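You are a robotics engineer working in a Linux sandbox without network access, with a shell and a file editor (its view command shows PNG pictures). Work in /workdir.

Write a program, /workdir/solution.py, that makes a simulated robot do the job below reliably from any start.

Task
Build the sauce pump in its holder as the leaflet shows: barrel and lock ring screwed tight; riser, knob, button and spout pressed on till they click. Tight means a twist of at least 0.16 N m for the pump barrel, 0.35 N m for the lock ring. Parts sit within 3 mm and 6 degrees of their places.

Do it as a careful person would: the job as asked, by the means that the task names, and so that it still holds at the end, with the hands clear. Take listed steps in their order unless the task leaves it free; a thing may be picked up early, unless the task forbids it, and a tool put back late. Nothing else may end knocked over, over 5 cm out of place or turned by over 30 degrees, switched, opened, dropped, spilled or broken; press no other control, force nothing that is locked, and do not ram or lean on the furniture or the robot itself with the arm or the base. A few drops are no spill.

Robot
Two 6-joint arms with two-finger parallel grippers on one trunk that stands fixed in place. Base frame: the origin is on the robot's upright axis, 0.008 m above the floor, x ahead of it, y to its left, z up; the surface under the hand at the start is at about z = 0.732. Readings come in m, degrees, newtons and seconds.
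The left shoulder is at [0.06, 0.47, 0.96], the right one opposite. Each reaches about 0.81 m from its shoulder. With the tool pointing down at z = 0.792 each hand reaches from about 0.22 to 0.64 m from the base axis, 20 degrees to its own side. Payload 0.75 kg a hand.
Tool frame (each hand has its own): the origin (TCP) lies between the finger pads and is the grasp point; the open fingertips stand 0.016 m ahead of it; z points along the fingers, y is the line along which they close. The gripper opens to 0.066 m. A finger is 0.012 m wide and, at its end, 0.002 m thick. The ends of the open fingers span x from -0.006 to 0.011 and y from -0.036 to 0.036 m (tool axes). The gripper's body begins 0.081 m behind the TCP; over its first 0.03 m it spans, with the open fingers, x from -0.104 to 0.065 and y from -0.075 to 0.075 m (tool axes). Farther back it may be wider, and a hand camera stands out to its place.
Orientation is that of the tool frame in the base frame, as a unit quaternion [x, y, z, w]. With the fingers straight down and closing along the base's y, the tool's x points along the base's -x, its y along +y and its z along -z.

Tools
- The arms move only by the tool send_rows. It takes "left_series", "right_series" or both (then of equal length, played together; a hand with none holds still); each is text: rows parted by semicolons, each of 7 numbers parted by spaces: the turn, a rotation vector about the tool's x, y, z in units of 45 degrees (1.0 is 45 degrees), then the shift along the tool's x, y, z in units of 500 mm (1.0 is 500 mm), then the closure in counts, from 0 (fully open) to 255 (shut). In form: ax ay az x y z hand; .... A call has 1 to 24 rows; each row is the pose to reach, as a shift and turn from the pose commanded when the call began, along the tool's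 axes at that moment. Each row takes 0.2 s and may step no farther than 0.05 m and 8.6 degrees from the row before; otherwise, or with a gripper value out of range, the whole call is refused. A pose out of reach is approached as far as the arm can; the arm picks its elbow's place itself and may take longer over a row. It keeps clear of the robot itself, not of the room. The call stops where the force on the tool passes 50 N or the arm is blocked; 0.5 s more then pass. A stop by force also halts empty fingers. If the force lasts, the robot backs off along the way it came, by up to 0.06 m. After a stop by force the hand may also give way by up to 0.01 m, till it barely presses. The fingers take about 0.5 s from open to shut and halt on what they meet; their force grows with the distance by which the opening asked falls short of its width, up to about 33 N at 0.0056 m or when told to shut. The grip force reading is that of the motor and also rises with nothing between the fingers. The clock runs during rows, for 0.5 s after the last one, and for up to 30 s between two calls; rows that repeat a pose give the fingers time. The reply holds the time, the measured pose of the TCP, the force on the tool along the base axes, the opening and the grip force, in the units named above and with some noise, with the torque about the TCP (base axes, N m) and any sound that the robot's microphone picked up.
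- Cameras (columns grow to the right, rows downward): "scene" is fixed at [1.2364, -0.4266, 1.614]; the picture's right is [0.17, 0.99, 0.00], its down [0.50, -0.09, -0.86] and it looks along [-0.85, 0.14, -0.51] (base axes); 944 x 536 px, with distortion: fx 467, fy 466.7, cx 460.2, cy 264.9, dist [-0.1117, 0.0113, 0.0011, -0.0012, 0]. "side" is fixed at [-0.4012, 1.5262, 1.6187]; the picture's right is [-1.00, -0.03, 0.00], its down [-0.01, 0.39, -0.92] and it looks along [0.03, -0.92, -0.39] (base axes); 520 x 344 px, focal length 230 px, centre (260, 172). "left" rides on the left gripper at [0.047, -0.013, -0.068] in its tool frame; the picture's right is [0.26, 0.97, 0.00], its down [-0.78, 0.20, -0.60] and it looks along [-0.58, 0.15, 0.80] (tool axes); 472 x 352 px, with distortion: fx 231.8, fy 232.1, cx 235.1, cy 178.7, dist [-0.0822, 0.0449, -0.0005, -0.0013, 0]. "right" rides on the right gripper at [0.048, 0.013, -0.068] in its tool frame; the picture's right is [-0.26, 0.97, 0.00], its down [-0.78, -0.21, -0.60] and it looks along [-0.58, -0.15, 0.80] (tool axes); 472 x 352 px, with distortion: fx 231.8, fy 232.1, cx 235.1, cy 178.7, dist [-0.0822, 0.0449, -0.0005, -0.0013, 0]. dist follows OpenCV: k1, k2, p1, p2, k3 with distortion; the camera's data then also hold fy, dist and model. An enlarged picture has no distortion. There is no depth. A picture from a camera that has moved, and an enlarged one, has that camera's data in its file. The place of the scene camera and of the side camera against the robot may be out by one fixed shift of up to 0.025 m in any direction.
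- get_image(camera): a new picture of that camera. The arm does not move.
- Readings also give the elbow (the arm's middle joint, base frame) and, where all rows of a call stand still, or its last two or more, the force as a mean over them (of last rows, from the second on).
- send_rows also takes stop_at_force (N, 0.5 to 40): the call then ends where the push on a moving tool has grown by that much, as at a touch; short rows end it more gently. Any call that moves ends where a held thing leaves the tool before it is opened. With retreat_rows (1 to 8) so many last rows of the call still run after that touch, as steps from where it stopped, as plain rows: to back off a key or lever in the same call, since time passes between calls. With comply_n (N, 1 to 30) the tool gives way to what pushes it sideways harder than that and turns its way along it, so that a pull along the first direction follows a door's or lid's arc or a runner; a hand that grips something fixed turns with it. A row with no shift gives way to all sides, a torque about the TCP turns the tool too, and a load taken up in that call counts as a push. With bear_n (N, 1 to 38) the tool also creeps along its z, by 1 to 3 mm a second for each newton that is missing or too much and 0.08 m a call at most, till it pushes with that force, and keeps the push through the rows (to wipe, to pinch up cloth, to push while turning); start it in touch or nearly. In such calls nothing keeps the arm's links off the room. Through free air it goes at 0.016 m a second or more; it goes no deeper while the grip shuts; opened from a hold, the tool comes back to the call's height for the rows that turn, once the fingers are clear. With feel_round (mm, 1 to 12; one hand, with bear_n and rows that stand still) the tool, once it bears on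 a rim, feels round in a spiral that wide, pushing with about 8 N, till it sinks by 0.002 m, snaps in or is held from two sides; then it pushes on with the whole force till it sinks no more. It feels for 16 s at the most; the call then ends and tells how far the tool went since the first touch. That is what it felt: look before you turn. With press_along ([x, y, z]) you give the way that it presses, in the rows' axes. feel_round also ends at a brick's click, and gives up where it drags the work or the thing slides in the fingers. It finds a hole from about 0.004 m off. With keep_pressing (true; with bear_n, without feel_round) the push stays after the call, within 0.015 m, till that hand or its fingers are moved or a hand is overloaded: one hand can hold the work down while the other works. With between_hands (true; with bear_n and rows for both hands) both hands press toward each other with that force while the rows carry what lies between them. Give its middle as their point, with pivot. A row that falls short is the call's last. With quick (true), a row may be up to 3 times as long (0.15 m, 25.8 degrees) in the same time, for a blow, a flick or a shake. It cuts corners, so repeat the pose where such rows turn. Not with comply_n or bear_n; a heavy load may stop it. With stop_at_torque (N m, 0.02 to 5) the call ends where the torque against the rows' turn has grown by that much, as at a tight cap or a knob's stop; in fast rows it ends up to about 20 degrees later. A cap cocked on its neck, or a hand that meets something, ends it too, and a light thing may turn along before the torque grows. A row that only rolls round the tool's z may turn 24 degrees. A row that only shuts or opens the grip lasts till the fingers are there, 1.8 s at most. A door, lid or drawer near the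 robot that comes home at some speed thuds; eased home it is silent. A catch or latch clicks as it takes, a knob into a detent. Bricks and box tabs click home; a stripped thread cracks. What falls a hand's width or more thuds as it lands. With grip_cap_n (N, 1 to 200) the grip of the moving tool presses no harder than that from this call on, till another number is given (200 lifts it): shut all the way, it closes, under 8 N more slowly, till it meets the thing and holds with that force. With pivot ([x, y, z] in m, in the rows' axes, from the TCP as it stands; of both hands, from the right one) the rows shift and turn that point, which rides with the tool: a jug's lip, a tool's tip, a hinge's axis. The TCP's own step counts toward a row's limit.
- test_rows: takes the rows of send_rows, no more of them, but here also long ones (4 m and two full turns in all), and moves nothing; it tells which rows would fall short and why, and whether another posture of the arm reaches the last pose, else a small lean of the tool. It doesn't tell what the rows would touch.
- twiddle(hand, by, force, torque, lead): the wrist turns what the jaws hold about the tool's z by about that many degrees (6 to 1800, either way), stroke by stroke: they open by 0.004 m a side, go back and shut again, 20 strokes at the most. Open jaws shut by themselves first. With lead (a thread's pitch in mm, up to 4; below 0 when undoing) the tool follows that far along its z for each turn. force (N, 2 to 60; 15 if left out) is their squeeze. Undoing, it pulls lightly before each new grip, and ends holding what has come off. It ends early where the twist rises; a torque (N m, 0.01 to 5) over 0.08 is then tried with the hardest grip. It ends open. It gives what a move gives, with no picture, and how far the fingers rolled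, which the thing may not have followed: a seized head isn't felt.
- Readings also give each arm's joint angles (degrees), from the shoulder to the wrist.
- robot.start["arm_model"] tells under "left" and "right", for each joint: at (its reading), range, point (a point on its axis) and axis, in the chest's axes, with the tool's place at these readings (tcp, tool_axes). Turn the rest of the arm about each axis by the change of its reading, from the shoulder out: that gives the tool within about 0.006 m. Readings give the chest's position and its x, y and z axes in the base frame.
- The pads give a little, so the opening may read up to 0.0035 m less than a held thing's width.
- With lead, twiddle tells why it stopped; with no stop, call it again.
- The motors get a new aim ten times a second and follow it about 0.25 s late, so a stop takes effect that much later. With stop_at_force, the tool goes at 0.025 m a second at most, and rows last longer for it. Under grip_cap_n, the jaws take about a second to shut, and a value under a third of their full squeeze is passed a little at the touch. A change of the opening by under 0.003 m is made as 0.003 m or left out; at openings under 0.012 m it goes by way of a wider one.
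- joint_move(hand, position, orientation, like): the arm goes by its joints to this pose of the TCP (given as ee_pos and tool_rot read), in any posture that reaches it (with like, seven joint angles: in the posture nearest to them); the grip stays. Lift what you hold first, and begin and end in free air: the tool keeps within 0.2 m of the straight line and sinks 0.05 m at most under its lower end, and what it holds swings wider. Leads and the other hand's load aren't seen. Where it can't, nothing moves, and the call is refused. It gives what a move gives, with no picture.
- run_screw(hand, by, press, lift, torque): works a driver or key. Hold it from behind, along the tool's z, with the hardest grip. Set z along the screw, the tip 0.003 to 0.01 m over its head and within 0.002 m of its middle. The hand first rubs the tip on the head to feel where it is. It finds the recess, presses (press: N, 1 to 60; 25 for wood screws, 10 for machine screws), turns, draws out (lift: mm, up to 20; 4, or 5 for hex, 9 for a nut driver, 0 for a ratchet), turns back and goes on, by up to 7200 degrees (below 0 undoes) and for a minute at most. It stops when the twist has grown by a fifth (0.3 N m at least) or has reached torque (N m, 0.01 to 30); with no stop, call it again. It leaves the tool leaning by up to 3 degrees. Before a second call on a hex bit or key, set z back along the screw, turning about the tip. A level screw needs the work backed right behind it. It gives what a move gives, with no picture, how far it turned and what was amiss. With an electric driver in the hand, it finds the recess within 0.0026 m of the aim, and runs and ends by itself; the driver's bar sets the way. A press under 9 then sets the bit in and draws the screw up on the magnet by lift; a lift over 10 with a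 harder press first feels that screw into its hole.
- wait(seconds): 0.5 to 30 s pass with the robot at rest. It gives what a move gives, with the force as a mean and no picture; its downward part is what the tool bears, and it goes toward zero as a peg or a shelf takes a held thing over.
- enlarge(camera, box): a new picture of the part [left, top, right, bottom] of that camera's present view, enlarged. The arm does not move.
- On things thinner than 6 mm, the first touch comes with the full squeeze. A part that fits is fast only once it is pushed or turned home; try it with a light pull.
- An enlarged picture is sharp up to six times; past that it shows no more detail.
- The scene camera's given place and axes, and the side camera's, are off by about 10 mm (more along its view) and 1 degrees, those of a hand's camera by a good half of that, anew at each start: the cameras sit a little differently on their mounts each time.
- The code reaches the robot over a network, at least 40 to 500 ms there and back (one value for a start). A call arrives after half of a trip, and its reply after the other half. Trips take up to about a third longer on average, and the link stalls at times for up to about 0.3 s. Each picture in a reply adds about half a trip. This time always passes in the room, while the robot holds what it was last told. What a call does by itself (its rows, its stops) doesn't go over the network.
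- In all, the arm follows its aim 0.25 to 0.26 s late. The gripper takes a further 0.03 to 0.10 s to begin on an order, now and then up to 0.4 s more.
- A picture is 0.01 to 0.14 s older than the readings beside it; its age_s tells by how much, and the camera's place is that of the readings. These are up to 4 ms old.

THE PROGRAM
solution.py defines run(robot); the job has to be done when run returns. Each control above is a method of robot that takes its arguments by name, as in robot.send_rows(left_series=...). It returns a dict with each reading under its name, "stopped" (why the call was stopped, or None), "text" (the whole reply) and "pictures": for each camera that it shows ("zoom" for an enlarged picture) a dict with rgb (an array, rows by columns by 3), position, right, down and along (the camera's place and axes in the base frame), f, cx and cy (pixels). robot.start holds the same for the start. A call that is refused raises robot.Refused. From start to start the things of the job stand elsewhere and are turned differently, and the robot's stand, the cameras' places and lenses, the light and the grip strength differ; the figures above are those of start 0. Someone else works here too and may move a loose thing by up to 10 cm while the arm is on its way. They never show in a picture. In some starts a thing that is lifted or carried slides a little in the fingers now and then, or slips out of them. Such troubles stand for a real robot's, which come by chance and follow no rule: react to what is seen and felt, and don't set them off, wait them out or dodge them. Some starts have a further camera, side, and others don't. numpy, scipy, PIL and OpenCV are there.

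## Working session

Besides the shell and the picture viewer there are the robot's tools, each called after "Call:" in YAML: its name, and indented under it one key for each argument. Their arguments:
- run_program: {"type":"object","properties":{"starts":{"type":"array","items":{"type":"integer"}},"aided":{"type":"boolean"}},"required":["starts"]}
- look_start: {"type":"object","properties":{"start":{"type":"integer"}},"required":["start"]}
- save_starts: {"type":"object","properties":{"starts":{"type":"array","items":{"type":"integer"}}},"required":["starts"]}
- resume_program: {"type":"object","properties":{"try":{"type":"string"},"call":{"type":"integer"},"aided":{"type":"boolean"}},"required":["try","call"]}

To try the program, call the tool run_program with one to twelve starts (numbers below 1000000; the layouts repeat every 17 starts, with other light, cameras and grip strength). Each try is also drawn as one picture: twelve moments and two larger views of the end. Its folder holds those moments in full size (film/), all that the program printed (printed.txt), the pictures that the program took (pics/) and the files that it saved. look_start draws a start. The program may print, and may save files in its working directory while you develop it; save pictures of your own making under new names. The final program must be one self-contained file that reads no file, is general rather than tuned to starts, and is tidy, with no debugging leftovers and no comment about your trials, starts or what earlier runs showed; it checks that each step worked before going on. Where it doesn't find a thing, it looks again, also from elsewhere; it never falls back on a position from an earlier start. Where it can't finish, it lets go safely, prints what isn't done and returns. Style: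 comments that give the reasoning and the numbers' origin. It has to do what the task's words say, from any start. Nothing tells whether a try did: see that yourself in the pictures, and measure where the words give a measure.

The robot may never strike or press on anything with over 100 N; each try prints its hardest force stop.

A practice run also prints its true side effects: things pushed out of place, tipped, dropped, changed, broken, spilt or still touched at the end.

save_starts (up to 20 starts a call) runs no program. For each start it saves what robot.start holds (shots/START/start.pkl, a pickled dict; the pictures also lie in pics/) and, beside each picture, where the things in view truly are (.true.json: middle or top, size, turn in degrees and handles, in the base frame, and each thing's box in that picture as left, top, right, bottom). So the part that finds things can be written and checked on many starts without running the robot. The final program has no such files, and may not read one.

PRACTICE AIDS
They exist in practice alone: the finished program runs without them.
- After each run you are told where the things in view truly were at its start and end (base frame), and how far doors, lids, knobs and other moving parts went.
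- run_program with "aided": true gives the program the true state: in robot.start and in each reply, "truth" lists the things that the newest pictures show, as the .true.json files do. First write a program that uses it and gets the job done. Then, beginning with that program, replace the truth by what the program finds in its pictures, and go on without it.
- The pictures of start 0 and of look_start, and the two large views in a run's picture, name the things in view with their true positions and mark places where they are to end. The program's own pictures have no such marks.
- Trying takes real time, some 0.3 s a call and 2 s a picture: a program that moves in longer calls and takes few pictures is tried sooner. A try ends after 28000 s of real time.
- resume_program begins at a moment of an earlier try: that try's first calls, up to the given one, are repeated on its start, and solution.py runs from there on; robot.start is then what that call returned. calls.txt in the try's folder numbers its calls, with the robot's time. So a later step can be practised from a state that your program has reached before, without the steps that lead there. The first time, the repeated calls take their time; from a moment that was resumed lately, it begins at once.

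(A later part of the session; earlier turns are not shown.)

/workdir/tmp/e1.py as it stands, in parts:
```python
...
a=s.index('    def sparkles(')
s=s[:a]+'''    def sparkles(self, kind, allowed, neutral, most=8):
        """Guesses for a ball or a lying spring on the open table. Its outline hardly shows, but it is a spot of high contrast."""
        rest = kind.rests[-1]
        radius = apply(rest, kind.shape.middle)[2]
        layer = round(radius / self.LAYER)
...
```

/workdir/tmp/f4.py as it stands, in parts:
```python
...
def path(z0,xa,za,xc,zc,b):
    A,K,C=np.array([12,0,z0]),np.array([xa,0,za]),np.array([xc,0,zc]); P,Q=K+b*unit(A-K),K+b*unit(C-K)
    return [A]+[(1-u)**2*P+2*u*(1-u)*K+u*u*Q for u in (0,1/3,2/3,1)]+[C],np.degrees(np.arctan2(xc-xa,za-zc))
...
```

Call:
run_program:
  starts: [100,101,102,103,104,105,106,107,108,109]

```text
start 100: the program ran to its end; ended at 653 s after 243 calls; force stops 0; side effects: sp barrel is still touched; picture: runs/052_start100/film.png
truly, at the start (base frame, m): valve block middle [0.444, 0.127, 0.758], turned -175.0 degrees; valve ball middle [0.651, -0.158, 0.749], turned -8.0 degrees; valve ball middle [0.611, -0.076, 0.749], turned -56.0 degrees; return spring middle [0.645, 0.198, 0.764], turned 157.0 degrees; piston middle [0.487, 0.265, 0.794], turned 12.0 degrees; rod guide middle [0.548, 0.155, 0.753], turned -95.0 degrees; pump lid middle [0.399, -0.253, 0.748], turned -82.0 degrees; portion ring middle [0.475, -0.402, 0.746], turned 26.0 degrees; portion ring middle [0.324, -0.535, 0.746], turned -85.0 degrees; pump barrel middle [0.334, -0.046, 0.766], turned -61.0 degrees; riser pipe middle [0.359, -0.453, 0.756], turned 18.0 degrees; lock ring middle [0.621, 0.068, 0.752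], turned -95.0 degrees; pump knob middle [0.57, -0.163, 0.753], turned -141.0 degrees; colour button middle [0.389, -0.372, 0.749], turned 69.0 degrees; spout middle [0.645, -0.308, 0.754], turned -111.0 degrees; drying board middle [0.594, -0.325, 0.752], turned -78.0 degrees
truly, at the end (base frame, m): valve block middle [0.491, -0.049, 0.77], turned -91.0 degrees; valve ball middle [0.49, -0.021, 0.774], turned -8.0 degrees; valve ball middle [0.488, -0.087, 0.77], turned -17.0 degrees; return spring middle [0.645, 0.198, 0.764], turned 157.0 degrees; piston middle [0.487, 0.265, 0.794], turned 12.0 degrees; rod guide middle [0.548, 0.155, 0.753], turned -95.0 degrees; pump lid middle [0.399, -0.253, 0.748], turned -82.0 degrees; pump barrel middle [0.489, -0.027, 0.835], turned -93.0 degrees; riser pipe middle [0.359, -0.453, 0.756], turned 18.0 degrees; lock ring middle [0.621, 0.068, 0.752], turned -95.0 degrees; pump knob middle [0.57, -0.163, 0.753], turned -141.0 degrees; spout middle [0.645, -0.308, 0.754], turned -111.0 degrees; pump leaflet middle [0.783, 0.091, 0.874], turned -91.0 degrees; drying board middle [0.594, -0.325, 0.752], turned -78.0 degrees
pump barrel: the arm met something
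pump barrel: the arm met something
pump barrel: the arm met something
pump barrel: the arm met something
pump barrel: the arm met something
pump barrel: the arm met something
pump barrel: the arm met something
Stopped: the arm met something. Not done: pump barrel, riser pipe, return spring, piston, rod guide, pump lid, lock ring, portion ring, portion ring, pump knob, colour button, spout
The hands are not back at rest: the arm met something

start 101: the program ran to its end; ended at 2155 s after 872 calls; force stops 0; side effects: none; picture: runs/052_start101/film.png
truly, at the start (base frame, m): valve block middle [0.369, 0.217, 0.757], turned -174.0 degrees; valve ball middle [0.452, -0.423, 0.748], turned -112.0 degrees; valve ball middle [0.479, -0.073, 0.748], turned 67.0 degrees; return spring middle [0.401, 0.304, 0.762], turned -105.0 degrees; piston middle [0.598, -0.061, 0.793], turned -12.0 degrees; rod guide middle [0.582, 0.133, 0.752], turned -50.0 degrees; pump lid middle [0.349, -0.178, 0.747], turned 148.0 degrees; portion ring middle [0.318, -0.372, 0.744], turned 98.0 degrees; portion ring middle [0.442, -0.344, 0.744], turned 167.0 degrees; pump barrel middle [0.326, 0.06, 0.765], turned 21.0 degrees; riser pipe middle [0.592, -0.396, 0.754], turned 24.0 degrees; lock ring middle [0.323, 0.322, 0.751], turned 17.0 degrees; pump knob middle [0.466, -0.493, 0.751], turned -155.0 degrees; colour button middle [0.666, -0.127, 0.747], turned 91.0 degrees; spout middle [0.722, -0.257, 0.749], turned -130.0 degrees; drying board middle [0.558, -0.216, 0.751], turned -90.0 degrees
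truly, at the end (base frame, m): valve block middle [0.483, 0.048, 0.762], turned -91.0 degrees; return spring middle [0.484, 0.077, 0.789], turned 82.0 degrees; piston middle [0.484, 0.077, 0.865], turned -26.0 degrees; pump lid middle [0.483, 0.054, 0.859], turned -91.0 degrees; pump barrel middle [0.484, 0.076, 0.817], turned 74.0 degrees; riser pipe middle [0.483, 0.01, 0.821], turned -177.0 degrees; lock ring middle [0.484, 0.077, 0.866], turned -136.0 degrees; pump knob middle [0.484, 0.077, 0.918], turned -46.0 degrees; colour button middle [0.484, 0.077, 0.932], turned 93.0 degrees; spout middle [0.483, -0.011, 0.876], turned -89.0 degrees; ham rose middle [0.393, -0.595, 0.752], turned -107.0 degrees; ham rose middle [0.458, -0.594, 0.752], turned 108.0 degrees; ham dish middle [0.458, -0.596, 0.747], turned -90.0 degrees; artichoke quarter middle [0.393, -0.724, 0.75], turned -99.0 degrees; ham rose middle [0.523, -0.593, 0.752], turned -81.0 degrees; artichoke quarter middle [0.458, -0.726, 0.75], turned 78.0 degrees

start 102: the program ran to its end; ended at 1936 s after 801 calls; force stops 0; side effects: none; picture: runs/052_start102/film.png
truly, at the start (base frame, m): valve block middle [0.311, 0.306, 0.749], turned 107.0 degrees; return spring middle [0.582, 0.163, 0.754], turned 159.0 degrees; piston middle [0.398, -0.056, 0.785], turned -65.0 degrees; rod guide middle [0.35, 0.151, 0.744], turned 177.0 degrees; pump lid middle [0.369, -0.186, 0.739], turned -90.0 degrees; portion ring middle [0.447, -0.294, 0.736], turned -92.0 degrees; pump barrel middle [0.31, 0.05, 0.757], turned -131.0 degrees; riser pipe middle [0.595, -0.039, 0.747], turned 12.0 degrees; lock ring middle [0.484, 0.354, 0.743], turned -135.0 degrees; pump knob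 middle [0.324, -0.052, 0.743], turned -128.0 degrees; colour button middle [0.645, -0.374, 0.739], turned 115.0 degrees; spout middle [0.619, -0.291, 0.746], turned -27.0 degrees; ham rose middle [0.41, -0.617, 0.744], turned -105.0 degrees; artichoke quarter middle [0.415, -0.746, 0.742], turned -96.0 degrees; ham rose middle [0.474, -0.613, 0.744], turned 110.0 degrees; artichoke quarter middle [0.48, -0.745, 0.742], turned 80.0 degrees
truly, at the end (base frame, m): valve block middle [0.472, 0.029, 0.754], turned -89.0 degrees; piston middle [0.472, 0.056, 0.857], turned -5.0 degrees; rod guide middle [0.472, 0.057, 0.862], turned -94.0 degrees; pump lid middle [0.472, 0.035, 0.851], turned -88.0 degrees; portion ring middle [0.472, 0.056, 0.878], turned 178.0 degrees; pump barrel middle [0.472, 0.057, 0.809], turned 77.0 degrees; riser pipe middle [0.473, -0.009, 0.813], turned -74.0 degrees; lock ring middle [0.472, 0.057, 0.858], turned -168.0 degrees; pump knob middle [0.472, 0.056, 0.91], turned -106.0 degrees; colour button middle [0.472, 0.056, 0.924], turned 83.0 degrees; spout middle [0.473, -0.031, 0.868], turned -88.0 degrees; ham rose middle [0.41, -0.617, 0.744], turned -105.0 degrees; ham rose middle [0.474, -0.613, 0.744], turned 110.0 degrees; ham dish middle [0.475, -0.616, 0.739], turned -88.0 degrees; artichoke quarter middle [0.415, -0.746, 0.742], turned -96.0 degrees

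start 103: the program ran to its end; ended at 2139 s after 1031 calls; force stops 0; side effects: none; picture: runs/052_start103/film.png
truly, at the start (base frame, m): valve block middle [0.366, 0.321, 0.763], turned -160.0 degrees; valve ball middle [0.619, -0.507, 0.754], turned -11.0 degrees; valve ball middle [0.473, -0.421, 0.754], turned -49.0 degrees; return spring middle [0.385, 0.104, 0.769], turned 63.0 degrees; piston middle [0.313, 0.121, 0.799], turned -115.0 degrees; rod guide middle [0.346, 0.023, 0.758], turned 40.0 degrees; pump lid middle [0.401, -0.259, 0.753], turned -97.0 degrees; portion ring middle [0.316, -0.367, 0.751], turned 12.0 degrees; portion ring middle [0.353, -0.038, 0.751], turned -12.0 degrees; pump barrel middle [0.523, 0.17, 0.771], turned 8.0 degrees; riser pipe middle [0.67, -0.307, 0.761], turned -95.0 degrees; lock ring middle [0.39, 0.218, 0.757], turned 177.0 degrees; pump knob middle [0.625, -0.451, 0.758], turned -88.0 degrees; colour button middle [0.276, -0.202, 0.754], turned -137.0 degrees; spout middle [0.548, 0.007, 0.764], turned 179.0 degrees; drying board middle [0.551, -0.291, 0.757], turned -92.0 degrees
truly, at the end (base frame, m): valve block middle [0.486, -0.023, 0.768], turned -93.0 degrees; return spring middle [0.489, 0.005, 0.796], turned 175.0 degrees; piston middle [0.488, 0.006, 0.871], turned -168.0 degrees; rod guide middle [0.489, 0.006, 0.876], turned 13.0 degrees; pump lid middle [0.486, -0.017, 0.865], turned -94.0 degrees; portion ring middle [0.488, 0.006, 0.893], turned -58.0 degrees; pump barrel middle [0.488, 0.005, 0.824], turned 176.0 degrees; riser pipe middle [0.484, -0.061, 0.828], turned -49.0 degrees; lock ring middle [0.488, 0.005, 0.872], turned 16.0 degrees; pump knob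 middle [0.488, 0.006, 0.925], turned 49.0 degrees; spout middle [0.483, -0.082, 0.882], turned -94.0 degrees; ham rose middle [0.371, -0.663, 0.758], turned -109.0 degrees; ham rose middle [0.436, -0.663, 0.758], turned 106.0 degrees; ham dish middle [0.436, -0.666, 0.753], turned -92.0 degrees; ham rose middle [0.501, -0.666, 0.758], turned -83.0 degrees; artichoke quarter middle [0.366, -0.792, 0.757], turned -101.0 degrees
pump lid: it slipped out of the fingers
pump lid: it does not show at its place
pump lid: it does not show at its place

start 104: the program ran to its end; ended at 1369 s after 570 calls; force stops 0; side effects: none; picture: runs/052_start104/film.png
truly, at the start (base frame, m): valve block middle [0.341, 0.457, 0.759], turned 86.0 degrees; valve ball middle [0.342, -0.36, 0.75], turned -137.0 degrees; valve ball middle [0.553, 0.07, 0.75], turned -60.0 degrees; return spring middle [0.595, 0.205, 0.764], turned -46.0 degrees; piston middle [0.454, 0.339, 0.795], turned 13.0 degrees; rod guide middle [0.312, 0.204, 0.754], turned -73.0 degrees; pump lid middle [0.384, -0.109, 0.749], turned 178.0 degrees; portion ring middle [0.244, -0.194, 0.746], turned -87.0 degrees; portion ring middle [0.427, -0.216, 0.746], turned 175.0 degrees; pump barrel middle [0.333, 0.092, 0.767], turned 69.0 degrees; riser pipe middle [0.357, -0.293, 0.756], turned -10.0 degrees; lock ring middle [0.508, 0.262, 0.753], turned -152.0 degrees; pump knob middle [0.642, -0.217, 0.753], turned 58.0 degrees; colour button middle [0.634, -0.133, 0.749], turned -15.0 degrees; spout middle [0.508, -0.389, 0.751], turned -5.0 degrees; drying board middle [0.525, -0.159, 0.753], turned -90.0 degrees
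truly, at the end (base frame, m): valve block middle [0.453, 0.104, 0.764], turned -91.0 degrees; valve ball middle [0.453, 0.066, 0.767], turned 86.0 degrees; return spring middle [0.311, 0.335, 0.759], turned -127.0 degrees; piston middle [0.454, 0.339, 0.795], turned 13.0 degrees; rod guide middle [0.312, 0.204, 0.754], turned -73.0 degrees; pump lid middle [0.384, -0.109, 0.749], turned 178.0 degrees; portion ring middle [0.427, -0.216, 0.746], turned 175.0 degrees; pump barrel middle [0.454, 0.132, 0.819], turned 58.0 degrees; riser pipe middle [0.452, 0.066, 0.823], turned -93.0 degrees; lock ring middle [0.508, 0.262, 0.753], turned -152.0 degrees; pump knob middle [0.642, -0.217, 0.753], turned 58.0 degrees; colour button middle [0.634, -0.133, 0.749], turned -15.0 degrees; spout middle [0.508, -0.389, 0.752], turned -5.0 degrees; ham rose middle [0.357, -0.537, 0.754], turned -108.0 degrees; ham rose middle [0.422, -0.536, 0.754], turned 107.0 degrees; ham dish middle [0.422, -0.538, 0.749], turned -90.0 degrees
valve block: it is no longer there
return spring: it does not go in
return spring: it has shifted in the fingers
return spring: it does not go in
return spring: it does not go in
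return spring: it does not go in
return spring: it does not go in
return spring: it keeps shifting
Stopped: it keeps shifting. Not done: return spring, piston, rod guide, pump lid, lock ring, portion ring, portion ring, pump knob, colour button, spout

start 105: the program ran to its end; ended at 2075 s after 851 calls; force stops 0; side effects: none; picture: runs/052_start105/film.png
truly, at the start (base frame, m): valve block middle [0.417, 0.457, 0.757], turned -66.0 degrees; valve ball middle [0.335, -0.138, 0.748], turned -179.0 degrees; valve ball middle [0.479, -0.008, 0.748], turned 97.0 degrees; return spring middle [0.533, 0.414, 0.762], turned -74.0 degrees; piston middle [0.345, 0.382, 0.793], turned -61.0 degrees; rod guide middle [0.419, 0.627, 0.752], turned -86.0 degrees; pump lid middle [0.337, 0.089, 0.747], turned 173.0 degrees; portion ring middle [0.472, 0.043, 0.744], turned -35.0 degrees; portion ring middle [0.384, -0.042, 0.744], turned -107.0 degrees; pump barrel middle [0.399, 0.299, 0.765], turned -176.0 degrees; riser pipe middle [0.509, 0.303, 0.757], turned 148.0 degrees; lock ring middle [0.282, 0.263, 0.751], turned -123.0 degrees; pump knob middle [0.531, -0.29, 0.751], turned 23.0 degrees; colour button middle [0.432, -0.033, 0.747], turned 128.0 degrees; spout middle [0.642, 0.166, 0.75], turned -95.0 degrees; drying board middle [0.573, -0.064, 0.751], turned -83.0 degrees
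truly, at the end (base frame, m): valve block middle [0.468, 0.189, 0.762], turned -85.0 degrees; piston middle [0.465, 0.217, 0.865], turned 56.0 degrees; pump lid middle [0.468, 0.194, 0.859], turned -86.0 degrees; portion ring middle [0.465, 0.216, 0.896], turned -42.0 degrees; portion ring middle [0.465, 0.216, 0.887], turned 153.0 degrees; pump barrel middle [0.465, 0.217, 0.817], turned 52.0 degrees; riser pipe middle [0.471, 0.151, 0.821], turned -43.0 degrees; lock ring middle [0.465, 0.217, 0.866], turned -18.0 degrees; pump knob middle [0.465, 0.217, 0.918], turned 138.0 degrees; colour button middle [0.465, 0.217, 0.932], turned 121.0 degrees; spout middle [0.473, 0.13, 0.876], turned -84.0 degrees; ham rose middle [0.454, -0.46, 0.752], turned -100.0 degrees; artichoke quarter middle [0.469, -0.588, 0.75], turned -92.0 degrees; ham rose middle [0.519, -0.45, 0.752], turned 115.0 degrees; ham dish middle [0.519, -0.453, 0.747], turned -83.0 degrees; artichoke quarter middle [0.534, -0.581, 0.75], turned 85.0 degrees
pump barrel: it has shifted in the fingers

start 106: the program ran to its end; ended at 2509 s after 990 calls; force stops 0; side effects: none; picture: runs/052_start106/film.png
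truly, at the start (base frame, m): valve block middle [0.329, -0.041, 0.75], turned 70.0 degrees; valve ball middle [0.454, -0.425, 0.741], turned -127.0 degrees; valve ball middle [0.3, -0.283, 0.741], turned 42.0 degrees; return spring middle [0.417, 0.382, 0.755], turned 138.0 degrees; piston middle [0.451, 0.147, 0.786], turned 158.0 degrees; rod guide middle [0.322, 0.086, 0.745], turned -134.0 degrees; pump lid middle [0.418, -0.208, 0.74], turned -93.0 degrees; portion ring middle [0.296, -0.212, 0.737], turned 44.0 degrees; portion ring middle [0.503, -0.382, 0.737], turned -108.0 degrees; pump barrel middle [0.597, -0.077, 0.758], turned -1.0 degrees; riser pipe middle [0.45, -0.051, 0.752], turned 11.0 degrees; lock ring middle [0.316, 0.223, 0.744], turned -34.0 degrees; pump knob middle [0.323, -0.397, 0.744], turned -94.0 degrees; colour button middle [0.682, -0.289, 0.74], turned 57.0 degrees; spout middle [0.61, 0.112, 0.743], turned -69.0 degrees; drying board middle [0.575, -0.255, 0.744], turned -87.0 degrees
truly, at the end (base frame, m): valve block middle [0.485, 0.005, 0.755], turned -88.0 degrees; return spring middle [0.485, 0.034, 0.782], turned 4.0 degrees; piston middle [0.484, 0.033, 0.858], turned 140.0 degrees; rod guide middle [0.484, 0.033, 0.863], turned 117.0 degrees; pump lid middle [0.484, 0.011, 0.852], turned -89.0 degrees; portion ring middle [0.484, 0.033, 0.888], turned -72.0 degrees; portion ring middle [0.484, 0.033, 0.879], turned -125.0 degrees; pump barrel middle [0.484, 0.033, 0.81], turned -87.0 degrees; riser pipe middle [0.486, -0.033, 0.814], turned 113.0 degrees; lock ring middle [0.484, 0.033, 0.859], turned 172.0 degrees; pump knob middle [0.484, 0.033, 0.911], turned -127.0 degrees; colour button middle [0.484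, 0.033, 0.925], turned 127.0 degrees; spout middle [0.487, -0.054, 0.869], turned -88.0 degrees; ham rose middle [0.432, -0.643, 0.745], turned -104.0 degrees; ham rose middle [0.497, -0.637, 0.745], turned 111.0 degrees; ham dish middle [0.497, -0.64, 0.74], turned -87.0 degrees
riser pipe: the fingers missed it
pump lid: it slipped out of the fingers
spout: it is no longer there

start 107: the program ran to its end; ended at 2122 s after 926 calls; force stops 0; side effects: none; picture: runs/052_start107/film.png
truly, at the start (base frame, m): valve block middle [0.586, 0.272, 0.759], turned -100.0 degrees; valve ball middle [0.524, 0.05, 0.755], turned 45.0 degrees; valve ball middle [0.558, -0.12, 0.758], turned 167.0 degrees; return spring middle [0.347, 0.145, 0.764], turned 123.0 degrees; piston middle [0.623, 0.168, 0.795], turned 170.0 degrees; rod guide middle [0.3, 0.222, 0.754], turned -91.0 degrees; pump lid middle [0.371, -0.107, 0.749], turned -71.0 degrees; portion ring middle [0.38, -0.284, 0.746], turned 13.0 degrees; portion ring middle [0.479, -0.255, 0.746], turned -152.0 degrees; pump barrel middle [0.307, 0.324, 0.767], turned 146.0 degrees; riser pipe middle [0.601, -0.047, 0.762], turned 35.0 degrees; lock ring middle [0.453, 0.463, 0.753], turned 114.0 degrees; pump knob middle [0.473, -0.408, 0.753], turned -5.0 degrees; colour button middle [0.599, -0.317, 0.749], turned -90.0 degrees; spout middle [0.562, 0.14, 0.757], turned 96.0 degrees; drying board middle [0.591, -0.162, 0.753], turned -94.0 degrees
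truly, at the end (base frame, m): valve block middle [0.482, 0.067, 0.764], turned -91.0 degrees; pump lid middle [0.483, 0.072, 0.861], turned -92.0 degrees; pump barrel middle [0.482, 0.095, 0.819], turned 60.0 degrees; riser pipe middle [0.481, 0.029, 0.823], turned -101.0 degrees; lock ring middle [0.482, 0.095, 0.868], turned 41.0 degrees; pump knob middle [0.482, 0.095, 0.92], turned 104.0 degrees; colour button middle [0.482, 0.095, 0.934], turned 3.0 degrees; spout middle [0.481, 0.007, 0.878], turned -91.0 degrees; ham rose middle [0.392, -0.577, 0.754], turned -107.0 degrees; ham rose middle [0.457, -0.575, 0.754], turned 108.0 degrees; ham dish middle [0.457, -0.578, 0.749], turned -90.0 degrees; artichoke quarter middle [0.392, -0.706, 0.752], turned -99.0 degrees; ham rose middle [0.522, -0.574, 0.754], turned -81.0 degrees; artichoke quarter middle [0.457, -0.707, 0.752], turned 78.0 degrees; artichoke dish middle [0.457, -0.708, 0.749], turned -90.0 degrees
valve ball: the hand does not get there
lock ring: the fingers missed it

start 108: the program ran to its end; ended at 2377 s after 949 calls; force stops 0; side effects: none; picture: runs/052_start108/film.png
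truly, at the start (base frame, m): valve block middle [0.326, 0.12, 0.756], turned 147.0 degrees; valve ball middle [0.689, -0.179, 0.747], turned -163.0 degrees; return spring middle [0.52, 0.294, 0.762], turned 164.0 degrees; piston middle [0.385, 0.232, 0.792], turned 126.0 degrees; rod guide middle [0.651, 0.087, 0.751], turned 29.0 degrees; pump lid middle [0.443, -0.222, 0.746], turned 96.0 degrees; portion ring middle [0.385, -0.397, 0.744], turned -5.0 degrees; portion ring middle [0.334, -0.266, 0.744], turned -50.0 degrees; pump barrel middle [0.294, 0.343, 0.764], turned 70.0 degrees; riser pipe middle [0.347, -0.076, 0.754], turned -60.0 degrees; lock ring middle [0.46, 0.149, 0.75], turned -100.0 degrees; pump knob middle [0.771, -0.411, 0.751], turned 149.0 degrees; colour button middle [0.32, -0.319, 0.747], turned 124.0 degrees; spout middle [0.605, -0.116, 0.749], turned 116.0 degrees; drying board middle [0.589, -0.3, 0.75], turned -84.0 degrees
truly, at the end (base frame, m): valve block middle [0.487, -0.045, 0.761], turned -85.0 degrees; return spring middle [0.486, -0.017, 0.789], turned 3.0 degrees; piston middle [0.485, -0.017, 0.864], turned -144.0 degrees; rod guide middle [0.485, -0.017, 0.869], turned 45.0 degrees; pump lid middle [0.487, -0.039, 0.858], turned -87.0 degrees; portion ring middle [0.485, -0.017, 0.886], turned -47.0 degrees; portion ring middle [0.485, -0.017, 0.895], turned 73.0 degrees; pump barrel middle [0.485, -0.017, 0.817], turned 169.0 degrees; lock ring middle [0.485, -0.017, 0.865], turned -175.0 degrees; pump knob middle [0.485, -0.017, 0.918], turned 145.0 degrees; colour button middle [0.485, -0.017, 0.932], turned -126.0 degrees; spout middle [0.492, -0.104, 0.875], turned -85.0 degrees; ham rose middle [0.464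, -0.694, 0.751], turned -101.0 degrees
riser pipe: it is no longer there
pump lid: it has shifted in the fingers
spout: it is no longer there

start 109: the program ran to its end; ended at 2103 s after 905 calls; force stops 0; side effects: none; picture: runs/052_start109/film.png
truly, at the start (base frame, m): valve block middle [0.348, 0.148, 0.751], turned -64.0 degrees; valve ball middle [0.369, -0.04, 0.742], turned -123.0 degrees; valve ball middle [0.441, -0.272, 0.742], turned -52.0 degrees; return spring middle [0.412, 0.45, 0.756], turned 103.0 degrees; piston middle [0.58, 0.239, 0.787], turned -44.0 degrees; rod guide middle [0.333, 0.335, 0.746], turned 128.0 degrees; pump lid middle [0.383, -0.145, 0.741], turned -95.0 degrees; portion ring middle [0.37, -0.255, 0.738], turned -135.0 degrees; portion ring middle [0.391, 0.017, 0.738], turned 172.0 degrees; pump barrel middle [0.447, 0.341, 0.759], turned 76.0 degrees; riser pipe middle [0.325, -0.397, 0.749], turned 0.0 degrees; lock ring middle [0.628, -0.022, 0.745], turned 142.0 degrees; pump knob middle [0.548, -0.386, 0.745], turned -97.0 degrees; colour button middle [0.678, -0.162, 0.742], turned 121.0 degrees; spout middle [0.28, -0.293, 0.744], turned -12.0 degrees; drying board middle [0.54, -0.23, 0.745], turned -95.0 degrees
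truly, at the end (base frame, m): valve block middle [0.49, 0.04, 0.756], turned -96.0 degrees; return spring middle [0.491, 0.069, 0.783], turned -44.0 degrees; piston middle [0.493, 0.069, 0.859], turned -122.0 degrees; pump lid middle [0.49, 0.047, 0.853], turned -95.0 degrees; portion ring middle [0.493, 0.069, 0.89], turned 18.0 degrees; pump barrel middle [0.493, 0.068, 0.812], turned -156.0 degrees; riser pipe middle [0.486, 0.003, 0.816], turned 174.0 degrees; lock ring middle [0.493, 0.068, 0.86], turned 144.0 degrees; pump knob middle [0.493, 0.069, 0.913], turned 2.0 degrees; colour button middle [0.493, 0.069, 0.927], turned 130.0 degrees; spout middle [0.484, -0.018, 0.87], turned -96.0 degrees; ham rose middle [0.34, -0.592, 0.746], turned -113.0 degrees; ham rose middle [0.405, -0.596, 0.746], turned 102.0 degrees; ham dish middle [0.404, -0.599, 0.741], turned -95.0 degrees; artichoke quarter middle [0.327, -0.72, 0.744], turned -104.0 degrees; ham rose middle [0.469, -0.602, 0.746], turned -86.0 degrees
spout: it slipped out of the fingers
```

View /workdir/runs/052_start100/film.png

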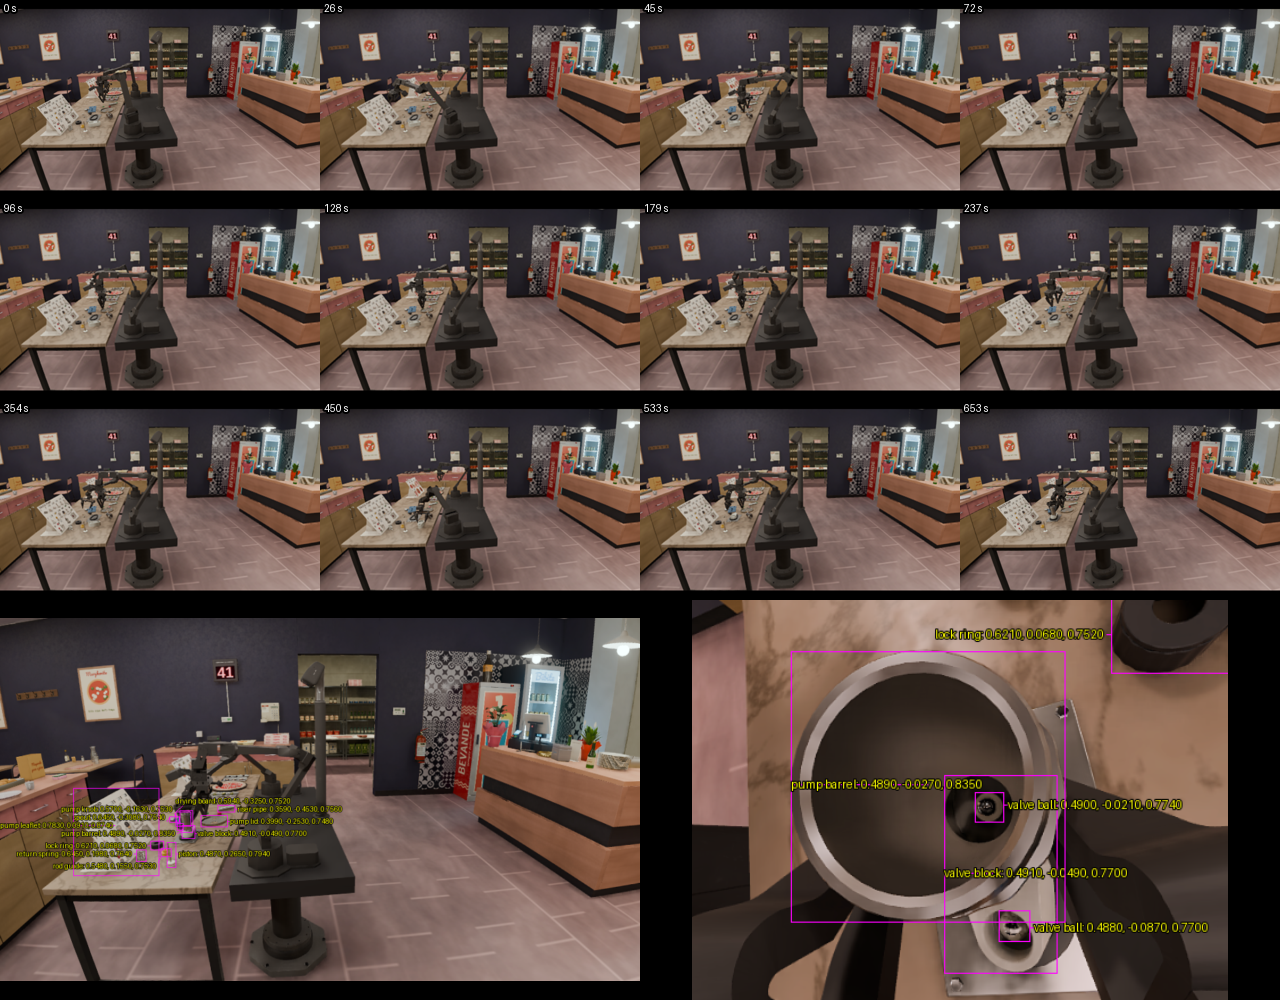

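```bash
cd /workdir; cp solution.py tmp/solution_052.py; ls runs/052_start100 ; ls runs/052_start100/pics | tail -8; tail -42 runs/052_start100/calls.txt | cut -c1-260
```

```text
calls.txt
film
film.png
pics
printed.txt
solution.py
264_right.json
264_right.png
272_right.json
272_right.png
274_zoom.json
274_zoom.png
280_right.json
280_right.png
202 572.5 s send_rows
203 572.8 s enlarge
204 577.1 s send_rows
205 578.3 s send_rows
206 579.8 s send_rows
207 580.1 s enlarge
208 583.6 s send_rows
209 583.9 s enlarge
210 586.2 s send_rows
211 586.5 s enlarge
212 588.5 s send_rows
213 591.4 s send_rows
214 591.7 s enlarge
215 593.0 s send_rows
216 594.5 s send_rows
217 596.5 s send_rows
218 596.7 s enlarge
219 598.8 s send_rows
220 602.8 s send_rows
221 603.0 s enlarge
222 607.5 s send_rows
223 609.2 s send_rows
224 610.7 s send_rows
225 611.0 s get_image
226 613.3 s send_rows
227 615.4 s send_rows
228 617.6 s send_rows
229 619.7 s send_rows
230 625.7 s send_rows
231 627.5 s send_rows
232 627.7 s get_image
233 630.4 s send_rows
234 630.6 s enlarge
235 635.4 s send_rows
236 638.2 s send_rows
237 642.0 s send_rows
238 643.7 s send_rows
239 645.3 s send_rows
240 645.6 s get_image
241 647.7 s send_rows
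242 650.2 s send_rows
243 652.7 s send_rows
```

```bash
cd /workdir && cat src/b_arm.py
```

```text
# ---------------------------------------------------------------- arms

# Link lengths and joint ranges as in robot.start["arm_model"], whose third joint is a dummy.
JOINTS = [0, 1, 3, 4, 5, 6]
UPPER_ARM = np.array([0.06, 0.0, 0.30])
FOREARM, HAND = 0.30, 0.1997
# The ranges are narrowed to stay clear of the stretched elbow and the straight wrist.
LOWEST = np.radians([-120, -70, 24, -110, 10, -173])
HIGHEST = np.radians([120, 69.7, 165, 110, 122, 173])
FULL_GAP = 0.066
STIFFNESS = np.array([150, 290, 370, 80, 135, 18])  # N m a radian, measured against the fixed holder
EASE = (0.5, 0.33, 0.22, 0.16, 0.12, 0.09, 0.06, 0.03, 0)
HEAVY = 1.3  # kg m: from this moment on the shoulder's motor lifts only slowly, and from about 1.45 not at all


def levers(q):
    """How far out from the shoulder the elbow, the wrist and the TCP are."""
    _, shoulder, elbow, forearm, wrist, _ = np.moveaxis(q, -1, 0)
    out, up = np.sin(shoulder + elbow), np.cos(shoulder + elbow)
    return np.cumsum([UPPER_ARM[0] * np.cos(shoulder) + UPPER_ARM[2] * np.sin(shoulder), FOREARM * out,
                      HAND * (np.cos(wrist) * out + np.sin(wrist) * np.cos(forearm) * up)], axis=0)


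def burden(q, load):
    """The moment on the shoulder, with the arm's own mass lumped at these three points."""
    return np.tensordot([0.8, 1.0, 0.45 + load], levers(q), 1)


def dragged(run):
    """The signed share of its drag that each joint has built up in turning so far one way. A bending elbow takes longest."""
    return np.clip(run / np.radians([0.15, 0.15, 1.5 if run[2] < 0 else 0.3, 0.15, 0.15, 0.15]), -1, 1)


class Arm:
    """One arm. Poses and joints given to it are true ones: its calibration turns them into the motors' terms."""

    def __init__(self, robot, name):
        self.robot, self.name = robot, name
        self.side = 1 if name == "left" else -1
        self.shoulder = np.array([0.06, 0.47 * self.side, 0.96])
        self.gain, self.offset = np.ones(6), np.zeros(6)
        self.closure = self.snaps = self.load = 0
        self.read(robot.start)
        self.aim, self.doubt, self.stickiness = self.motors.copy(), np.full(6, 8.0), np.ones(6)
        self.given_mount = inverse(self.forward(self.motors)) @ given_place(robot.start["pictures"][name])
        self.mount = self.given_mount
        self.lens = robot.start["pictures"][name]

    def chain(self, q):
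        """The tool's pose, and a point on each joint's axis and its direction. The left arm mirrors the right."""
        s = -self.side
        r = rot([0, 0, s * q[0]])
        axes = [s * UP, r[:, 1], r[:, 1]]
        r = r @ rot([0, q[1], 0])
        elbow = self.shoulder + r @ UPPER_ARM
        r = r @ rot([0, q[2] - np.pi / 2, 0])
        wrist = elbow + FOREARM * r[:, 0]
        axes.append(s * r[:, 0])
        r = r @ rot([s * q[3], 0, 0])
        axes.append(r[:, 1])
        r = r @ rot([0, q[4], 0])
        axes.append(s * r[:, 0])
        r = r @ rot([s * q[5], 0, 0])
        tool = pose(np.column_stack([-r[:, 2], r[:, 1], r[:, 0]]), wrist + HAND * r[:, 0])
        return tool, np.array([self.shoulder, self.shoulder, elbow, wrist, wrist, wrist]), np.array(axes)

    def forward(self, q):
        return self.chain(q)[0]

    def solve(self, tools):
        """Joints (elbow up, wrist bent down) for one pose or a stack of them, and whether the arm can take them."""
        tools = np.asarray(tools)
        reach = tools[..., :3, 3] - HAND * tools[..., :3, 2] - self.shoulder
        heading = np.arctan2(reach[..., 1], reach[..., 0])
        out, span = np.hypot(reach[..., 0], reach[..., 1]), np.linalg.norm(reach, axis=-1)
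        upper, crank = length(UPPER_ARM), np.arctan2(UPPER_ARM[0], UPPER_ARM[2])
        bend = np.arccos(np.clip((span ** 2 - upper ** 2 - FOREARM ** 2) / (2 * upper * FOREARM), -1, 1))
        rise = np.arctan2(FOREARM * np.sin(bend), upper + FOREARM * np.cos(bend))
        q1, q2 = np.arctan2(out, reach[..., 2]) - rise - crank, bend + crank
        pitch = q1 + q2 - np.pi / 2
        along = np.stack([np.cos(heading) * np.cos(pitch), np.sin(heading) * np.cos(pitch), -np.sin(pitch)], -1)
        across = np.stack([-np.sin(heading), np.cos(heading), 0 * heading], -1)
        normal = np.cross(along, across)
        x, y, z = (tools[..., :3, k] for k in range(3))
        q3 = np.arctan2((z * across).sum(-1), -(z * normal).sum(-1))
        q4 = np.arccos(np.clip((z * along).sum(-1), -1, 1))
        q5 = np.arctan2((y * along).sum(-1), -(x * along).sum(-1))
        s = -self.side
        q = np.stack([s * heading, q1, q2, s * q3, q4, s * q5], -1)
        return q, self.clear_of_body(tools) & (self.overshoot(q) < 0)

    def clear_of_body(self, tools):
        """The robot keeps the hands this far from the platform that it stands on, and from the shoulder's post."""
        x, y, z = np.moveaxis(tools[..., :3, :3] @ HAND_CORNERS.T + tools[..., :3, 3:], -2, 0)
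        return (((x > 0.21) | (z > 0.845)) & (np.hypot(x - self.shoulder[0], y - self.shoulder[1]) > 0.1)).all(-1)

    def overshoot(self, q):
        """How far a posture lies beyond the joints' ranges."""
        return np.maximum(self.actual(LOWEST) - q, q - self.actual(HIGHEST)).max(-1)

    def reaches(self, tools):
        return bool(np.all(self.solve(tools)[1]))

    def postures(self, tools):
        """Joints for poses that were planned to be in range, and may since have shifted a little."""
        q = self.solve(tools)[0]
        if np.any(self.overshoot(q) > np.radians(5)):
            raise Trouble("the arm does not reach there")
        return q

    def inward(self, point):
        return unit((self.shoulder - point) * [1, 1, 0])

    def actual(self, motors):
        return motors * self.gain + self.offset

    def as_read(self, q):
        return (np.asarray(q) - self.offset) / self.gain

    @property
    def q(self):
        return self.actual(self.motors)

    @property
    def tool(self):
        return self.forward(self.q)

    def read(self, reply):
        """Take in a reply. The joints read to 0.1 degrees only, so the TCP's place (0.1 mm) sharpens them."""
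        self.reply = reply
        coarse = np.radians(np.array(reply[self.name + "_joint angles"])[JOINTS])
        tool, points, axes = self.chain(coarse)
        lever = np.cross(axes, tool[:3, 3] - points).T
        miss = np.array(reply[self.name + "_ee_pos"]) - tool[:3, 3]
        self.motors = coarse + lever.T @ np.linalg.solve(lever @ lever.T + 0.02 * np.eye(3), miss)
        self.gap = reply[self.name + "_finger_gap"]
        self.force = np.array(reply[self.name + "_ft_force"])
        self.moment = np.array(reply[self.name + "_moment"])
        self.snaps += any(sound in str(reply.get("heard")) for sound in ("snap", "click"))

    def friction(self, q):
        """How far each joint sags beyond its aim, and how far friction makes it drag behind.

        Measured on both arms. The shoulder's figures grow with the wrist's distance and with the load.
        """
        reach = levers(q) @ [0, 1, 1.05 * self.load]
        return (np.radians([0, 2.4 * reach + 0.13, 0.4 + 0.55 * self.load, 0, 0, 0]),
                np.radians([0.16, 1.2 * reach + 0.52, 0.35, 0.17, 0.2, 0.2]) * self.stickiness)

    def steps(self, start, end):
        """Aims from start to end, halved until each is within what a row may step."""
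        shift, turn = distance(self.forward(start), self.forward(end))
        if shift < 0.048 and turn < 8.3:
            return [end]
        return self.steps(start, (start + end) / 2) + self.steps((start + end) / 2, end)

    def send(self, aims):
        """Play aims as rows."""
        rows = [row for start, end in zip([self.aim, *aims], aims) for row in self.steps(start, end)]
        for first in range(0, len(rows), 24):
            origin, text = inverse(self.forward(self.aim)), []
            for aim in rows[first:first + 24]:
                step = origin @ self.forward(aim)
                numbers = np.r_[np.degrees(rotvec(step[:3, :3])) / 45, step[:3, 3] / 0.5]
                text.append(" ".join(f"{n:.5f}" for n in numbers) + f" {self.closure}")
            self.aim = aim
            self.read(self.robot.send_rows(**{self.name + "_series": ";".join(text)}))
            if self.reply["stopped"]:
                self.aim, self.doubt = self.motors.copy(), np.full(6, 8.0)
                if "left the tool" in self.reply["stopped"]:
                    raise Lost("it slipped out of the fingers")
                raise Trouble("the arm met something")
            if "out of reach" in self.reply["text"]:
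                self.aim, self.doubt = self.motors - self.friction(self.motors)[0], np.full(6, 8.0)
                raise Trouble("the arm does not reach there")

    def lead(self, path):
        """Aims that take the joints through postures against their friction, and how far each last turns one way."""
        aims, last, run = [], self.motors, np.zeros(6)
        for q in self.as_read(path):
            sag, drag = self.friction(q)
            step = np.where(np.abs(q - last) > np.radians(0.03), q - last, 0)
            last, run = last + step, np.where(step * run < 0, 0, run) + step
            aims.append(q - sag + drag * dragged(run))
        return aims, run

    def paced(self, path):
        """The path in steps that the shoulder keeps up with; if it falls far behind, the robot stops as if blocked."""
        result = [self.q]
        for q in path:
            pace = np.radians(max(18 * (HEAVY - burden(q, self.load)), 0.35))
            result.extend(np.linspace(result[-1], q, int(max(result[-1][1] - q[1], 0) / pace) + 2)[1:])
        return result[1:]

    def follow(self, path, ease=False):
        """Go through postures in free air."""
        path = self.paced(path)
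        aims, run = self.lead(path)
        step = path[-1] - (path[-2] if len(path) > 1 else self.q)
        # Ending in tiny steps halves the scatter. After a fast end the wrist needs a little longer to arrive.
        tail = EASE if ease else [0] * int(min(1 + np.degrees(np.abs(step).max()) / 2, 3))
        self.send(aims[:-1] + [aims[-1] - share * step for share in tail])
        self.learn(dragged(run), np.abs(np.degrees(run)) > ([0.6, 0.04, 0.04, 0.6, 0.6, 0.6] if ease else 0.6))

    def bear(self, tools, force, point=(0, 0, 0)):
        """Go through poses in touch with the work, pushing a point of the tool down.

        Each joint is wound up by its own share of the load. Aiming lower instead would also push the work sideways.
        """
        path = self.postures(tools)
        aims = self.lead(path)[0]
        for aim, q in zip(aims, path):
            tool, joints, axes = self.chain(q)
            torques = -force * np.cross(axes, apply(tool, point) - joints)[:, 2]
            if force:
                sag, drag = self.friction(q)
                aim[1] = self.as_read(q)[1] - sag[1] + drag[1]
            aim += torques / STIFFNESS
        self.send(aims)

    def learn(self, ways, moved):
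        """Correct the aim and the friction: a joint that was just moved one way trails by exactly its drag."""
        sag, drag = self.friction(self.motors)
        lead = self.motors - sag - self.aim
        miss = np.where(moved, lead + ways * drag, lead - np.clip(lead, -drag, drag))
        gain = self.doubt / (self.doubt + 1)
        self.aim = self.aim + gain * miss
        self.stickiness = np.clip(self.stickiness * (1 - 0.15 * (1 - gain) * moved * ways * miss / drag), 0.5, 1.6)
        self.doubt = np.where(moved, self.doubt * (1 - gain) + 0.25, self.doubt)

    def line(self, start, goal, step=0.03):
        shift, turn = distance(start, goal)
        count = int(max(shift / step, turn / 7)) + 1
        return self.postures([between(start, goal, (k + 1) / count) for k in range(count)])

    def arc(self, start, goal, step=0.04):
        """Postures from start to goal with all joints turning evenly, which never leaves their ranges."""
        coarse = [self.forward(start + (goal - start) * k / 8) for k in range(9)]
        shift, turn = np.max([distance(a, b) for a, b in zip(coarse, coarse[1:])], axis=0) * 8
        count = int(max(shift / step, turn / 7.5)) + 1
        return np.array([start + (goal - start) * (k + 1) / count for k in range(count)])

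    def move(self, goal, step=0.03):
        self.follow(self.line(self.tool, goal, step))

    def settle(self, goal, way, tolerance, point=(0, 0, 0), tries=5):
        """Come to a pose along a way, and come again while a point of the tool misses by more than tolerance.

        Each move lands about a millimetre off by chance, and a small correction would not overcome the friction.
        """
        path = self.line(self.tool, goal, 5 * MM)
        for _ in range(tries):
            self.follow(path, True)
            miss = apply(self.tool, point) - apply(goal, point)
            log("  settle", miss / MM)
            if length(miss - 0.5 * (miss @ way) * way) < tolerance:
                return
            if length(miss) > 8 * MM and self.force[2] > 12:
                break
            path, tolerance = self.solve([shifted(goal, -back * MM * way) for back in (12, 12, 7, 3, 0)])[0], 1.15 * tolerance
        if length(miss) > 8 * MM:
            raise Trouble("the hand does not get there")

    def want_gap(self, gap):
        self.closure = int(round(255 * (1 - np.clip(gap / FULL_GAP, 0, 1))))

    def set_gap(self, gap):
        self.want_gap(gap)
        self.send([self.aim])

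    def picture(self):
        return View(self.robot.get_image(camera=self.name)["pictures"][self.name], self)

    def close_up(self, points, margin=1.15):
        """An enlarged picture that just holds these points, or a plain one if they are spread widely."""
        plain = View(self.lens, self, self.motors)
        pixels, size = plain.project(points), np.array(plain.rgb.shape[1::-1])
        low, high = np.clip(pixels.min(0), 0, size), np.clip(pixels.max(0), 0, size)
        half = size / 2 * max(margin * np.max((high - low) / size), 1 / 6)
        if half[0] > 0.42 * size[0]:
            return self.picture()
        middle = np.clip((low + high) / 2, half, size - half)
        box = [int(round(n)) for n in np.r_[middle - half, middle + half]]
        return View(self.robot.enlarge(camera=self.name, box=box)["pictures"]["zoom"], self)
```

```bash
cd /workdir && cat > tmp/sheet.py <<'E'
import sys,glob,cv2,numpy as np,os
run=sys.argv[1]; a,z=int(sys.argv[2]),int(sys.argv[3]); st=int(sys.argv[4]) if len(sys.argv)>4 else 1
F=[f for f in sorted(glob.glob(f'runs/{run}/pics/*.png'),key=lambda f:int(os.path.basename(f).split('_')[0])) if a<=int(os.path.basename(f).split('_')[0])<=z][::st]
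ims=[]
for f in F:
    im=cv2.resize(cv2.imread(f),(320,240),interpolation=cv2.INTER_AREA); cv2.putText(im,os.path.basename(f)[:-4],(4,16),0,.55,(0,255,255),2); ims.append(im)
while len(ims)%5: ims.append(np.zeros((240,320,3),np.uint8))
cv2.imwrite('tmp/a.png',np.vstack([np.hstack(ims[i:i+5]) for i in range(0,len(ims),5)])); print(len(F))
E
python3 tmp/sheet.py 052_start100 215 290; cat runs/052_start100/pics/280_right.json; ls runs/052_start100/film
```

```text
15
{"position": [0.5112, -0.0532, 0.907], "right": [0.9287, -0.2439, -0.2793], "down": [-0.2983, -0.9388, -0.172], "along": [-0.2202, 0.243, -0.9447], "f": 231.8, "cx": 235.1, "cy": 178.7, "fy": 232.1, "dist": [-0.0822, 0.0449, -0.0005, -0.0013, 0], "model": "radial", "age_s": 0.023}00_0s.png
01_26s.png
02_45s.png
03_72s.png
04_96s.png
05_128s.png
06_179s.png
07_237s.png
08_354s.png
09_450s.png
10_533s.png
11_653s.png
```

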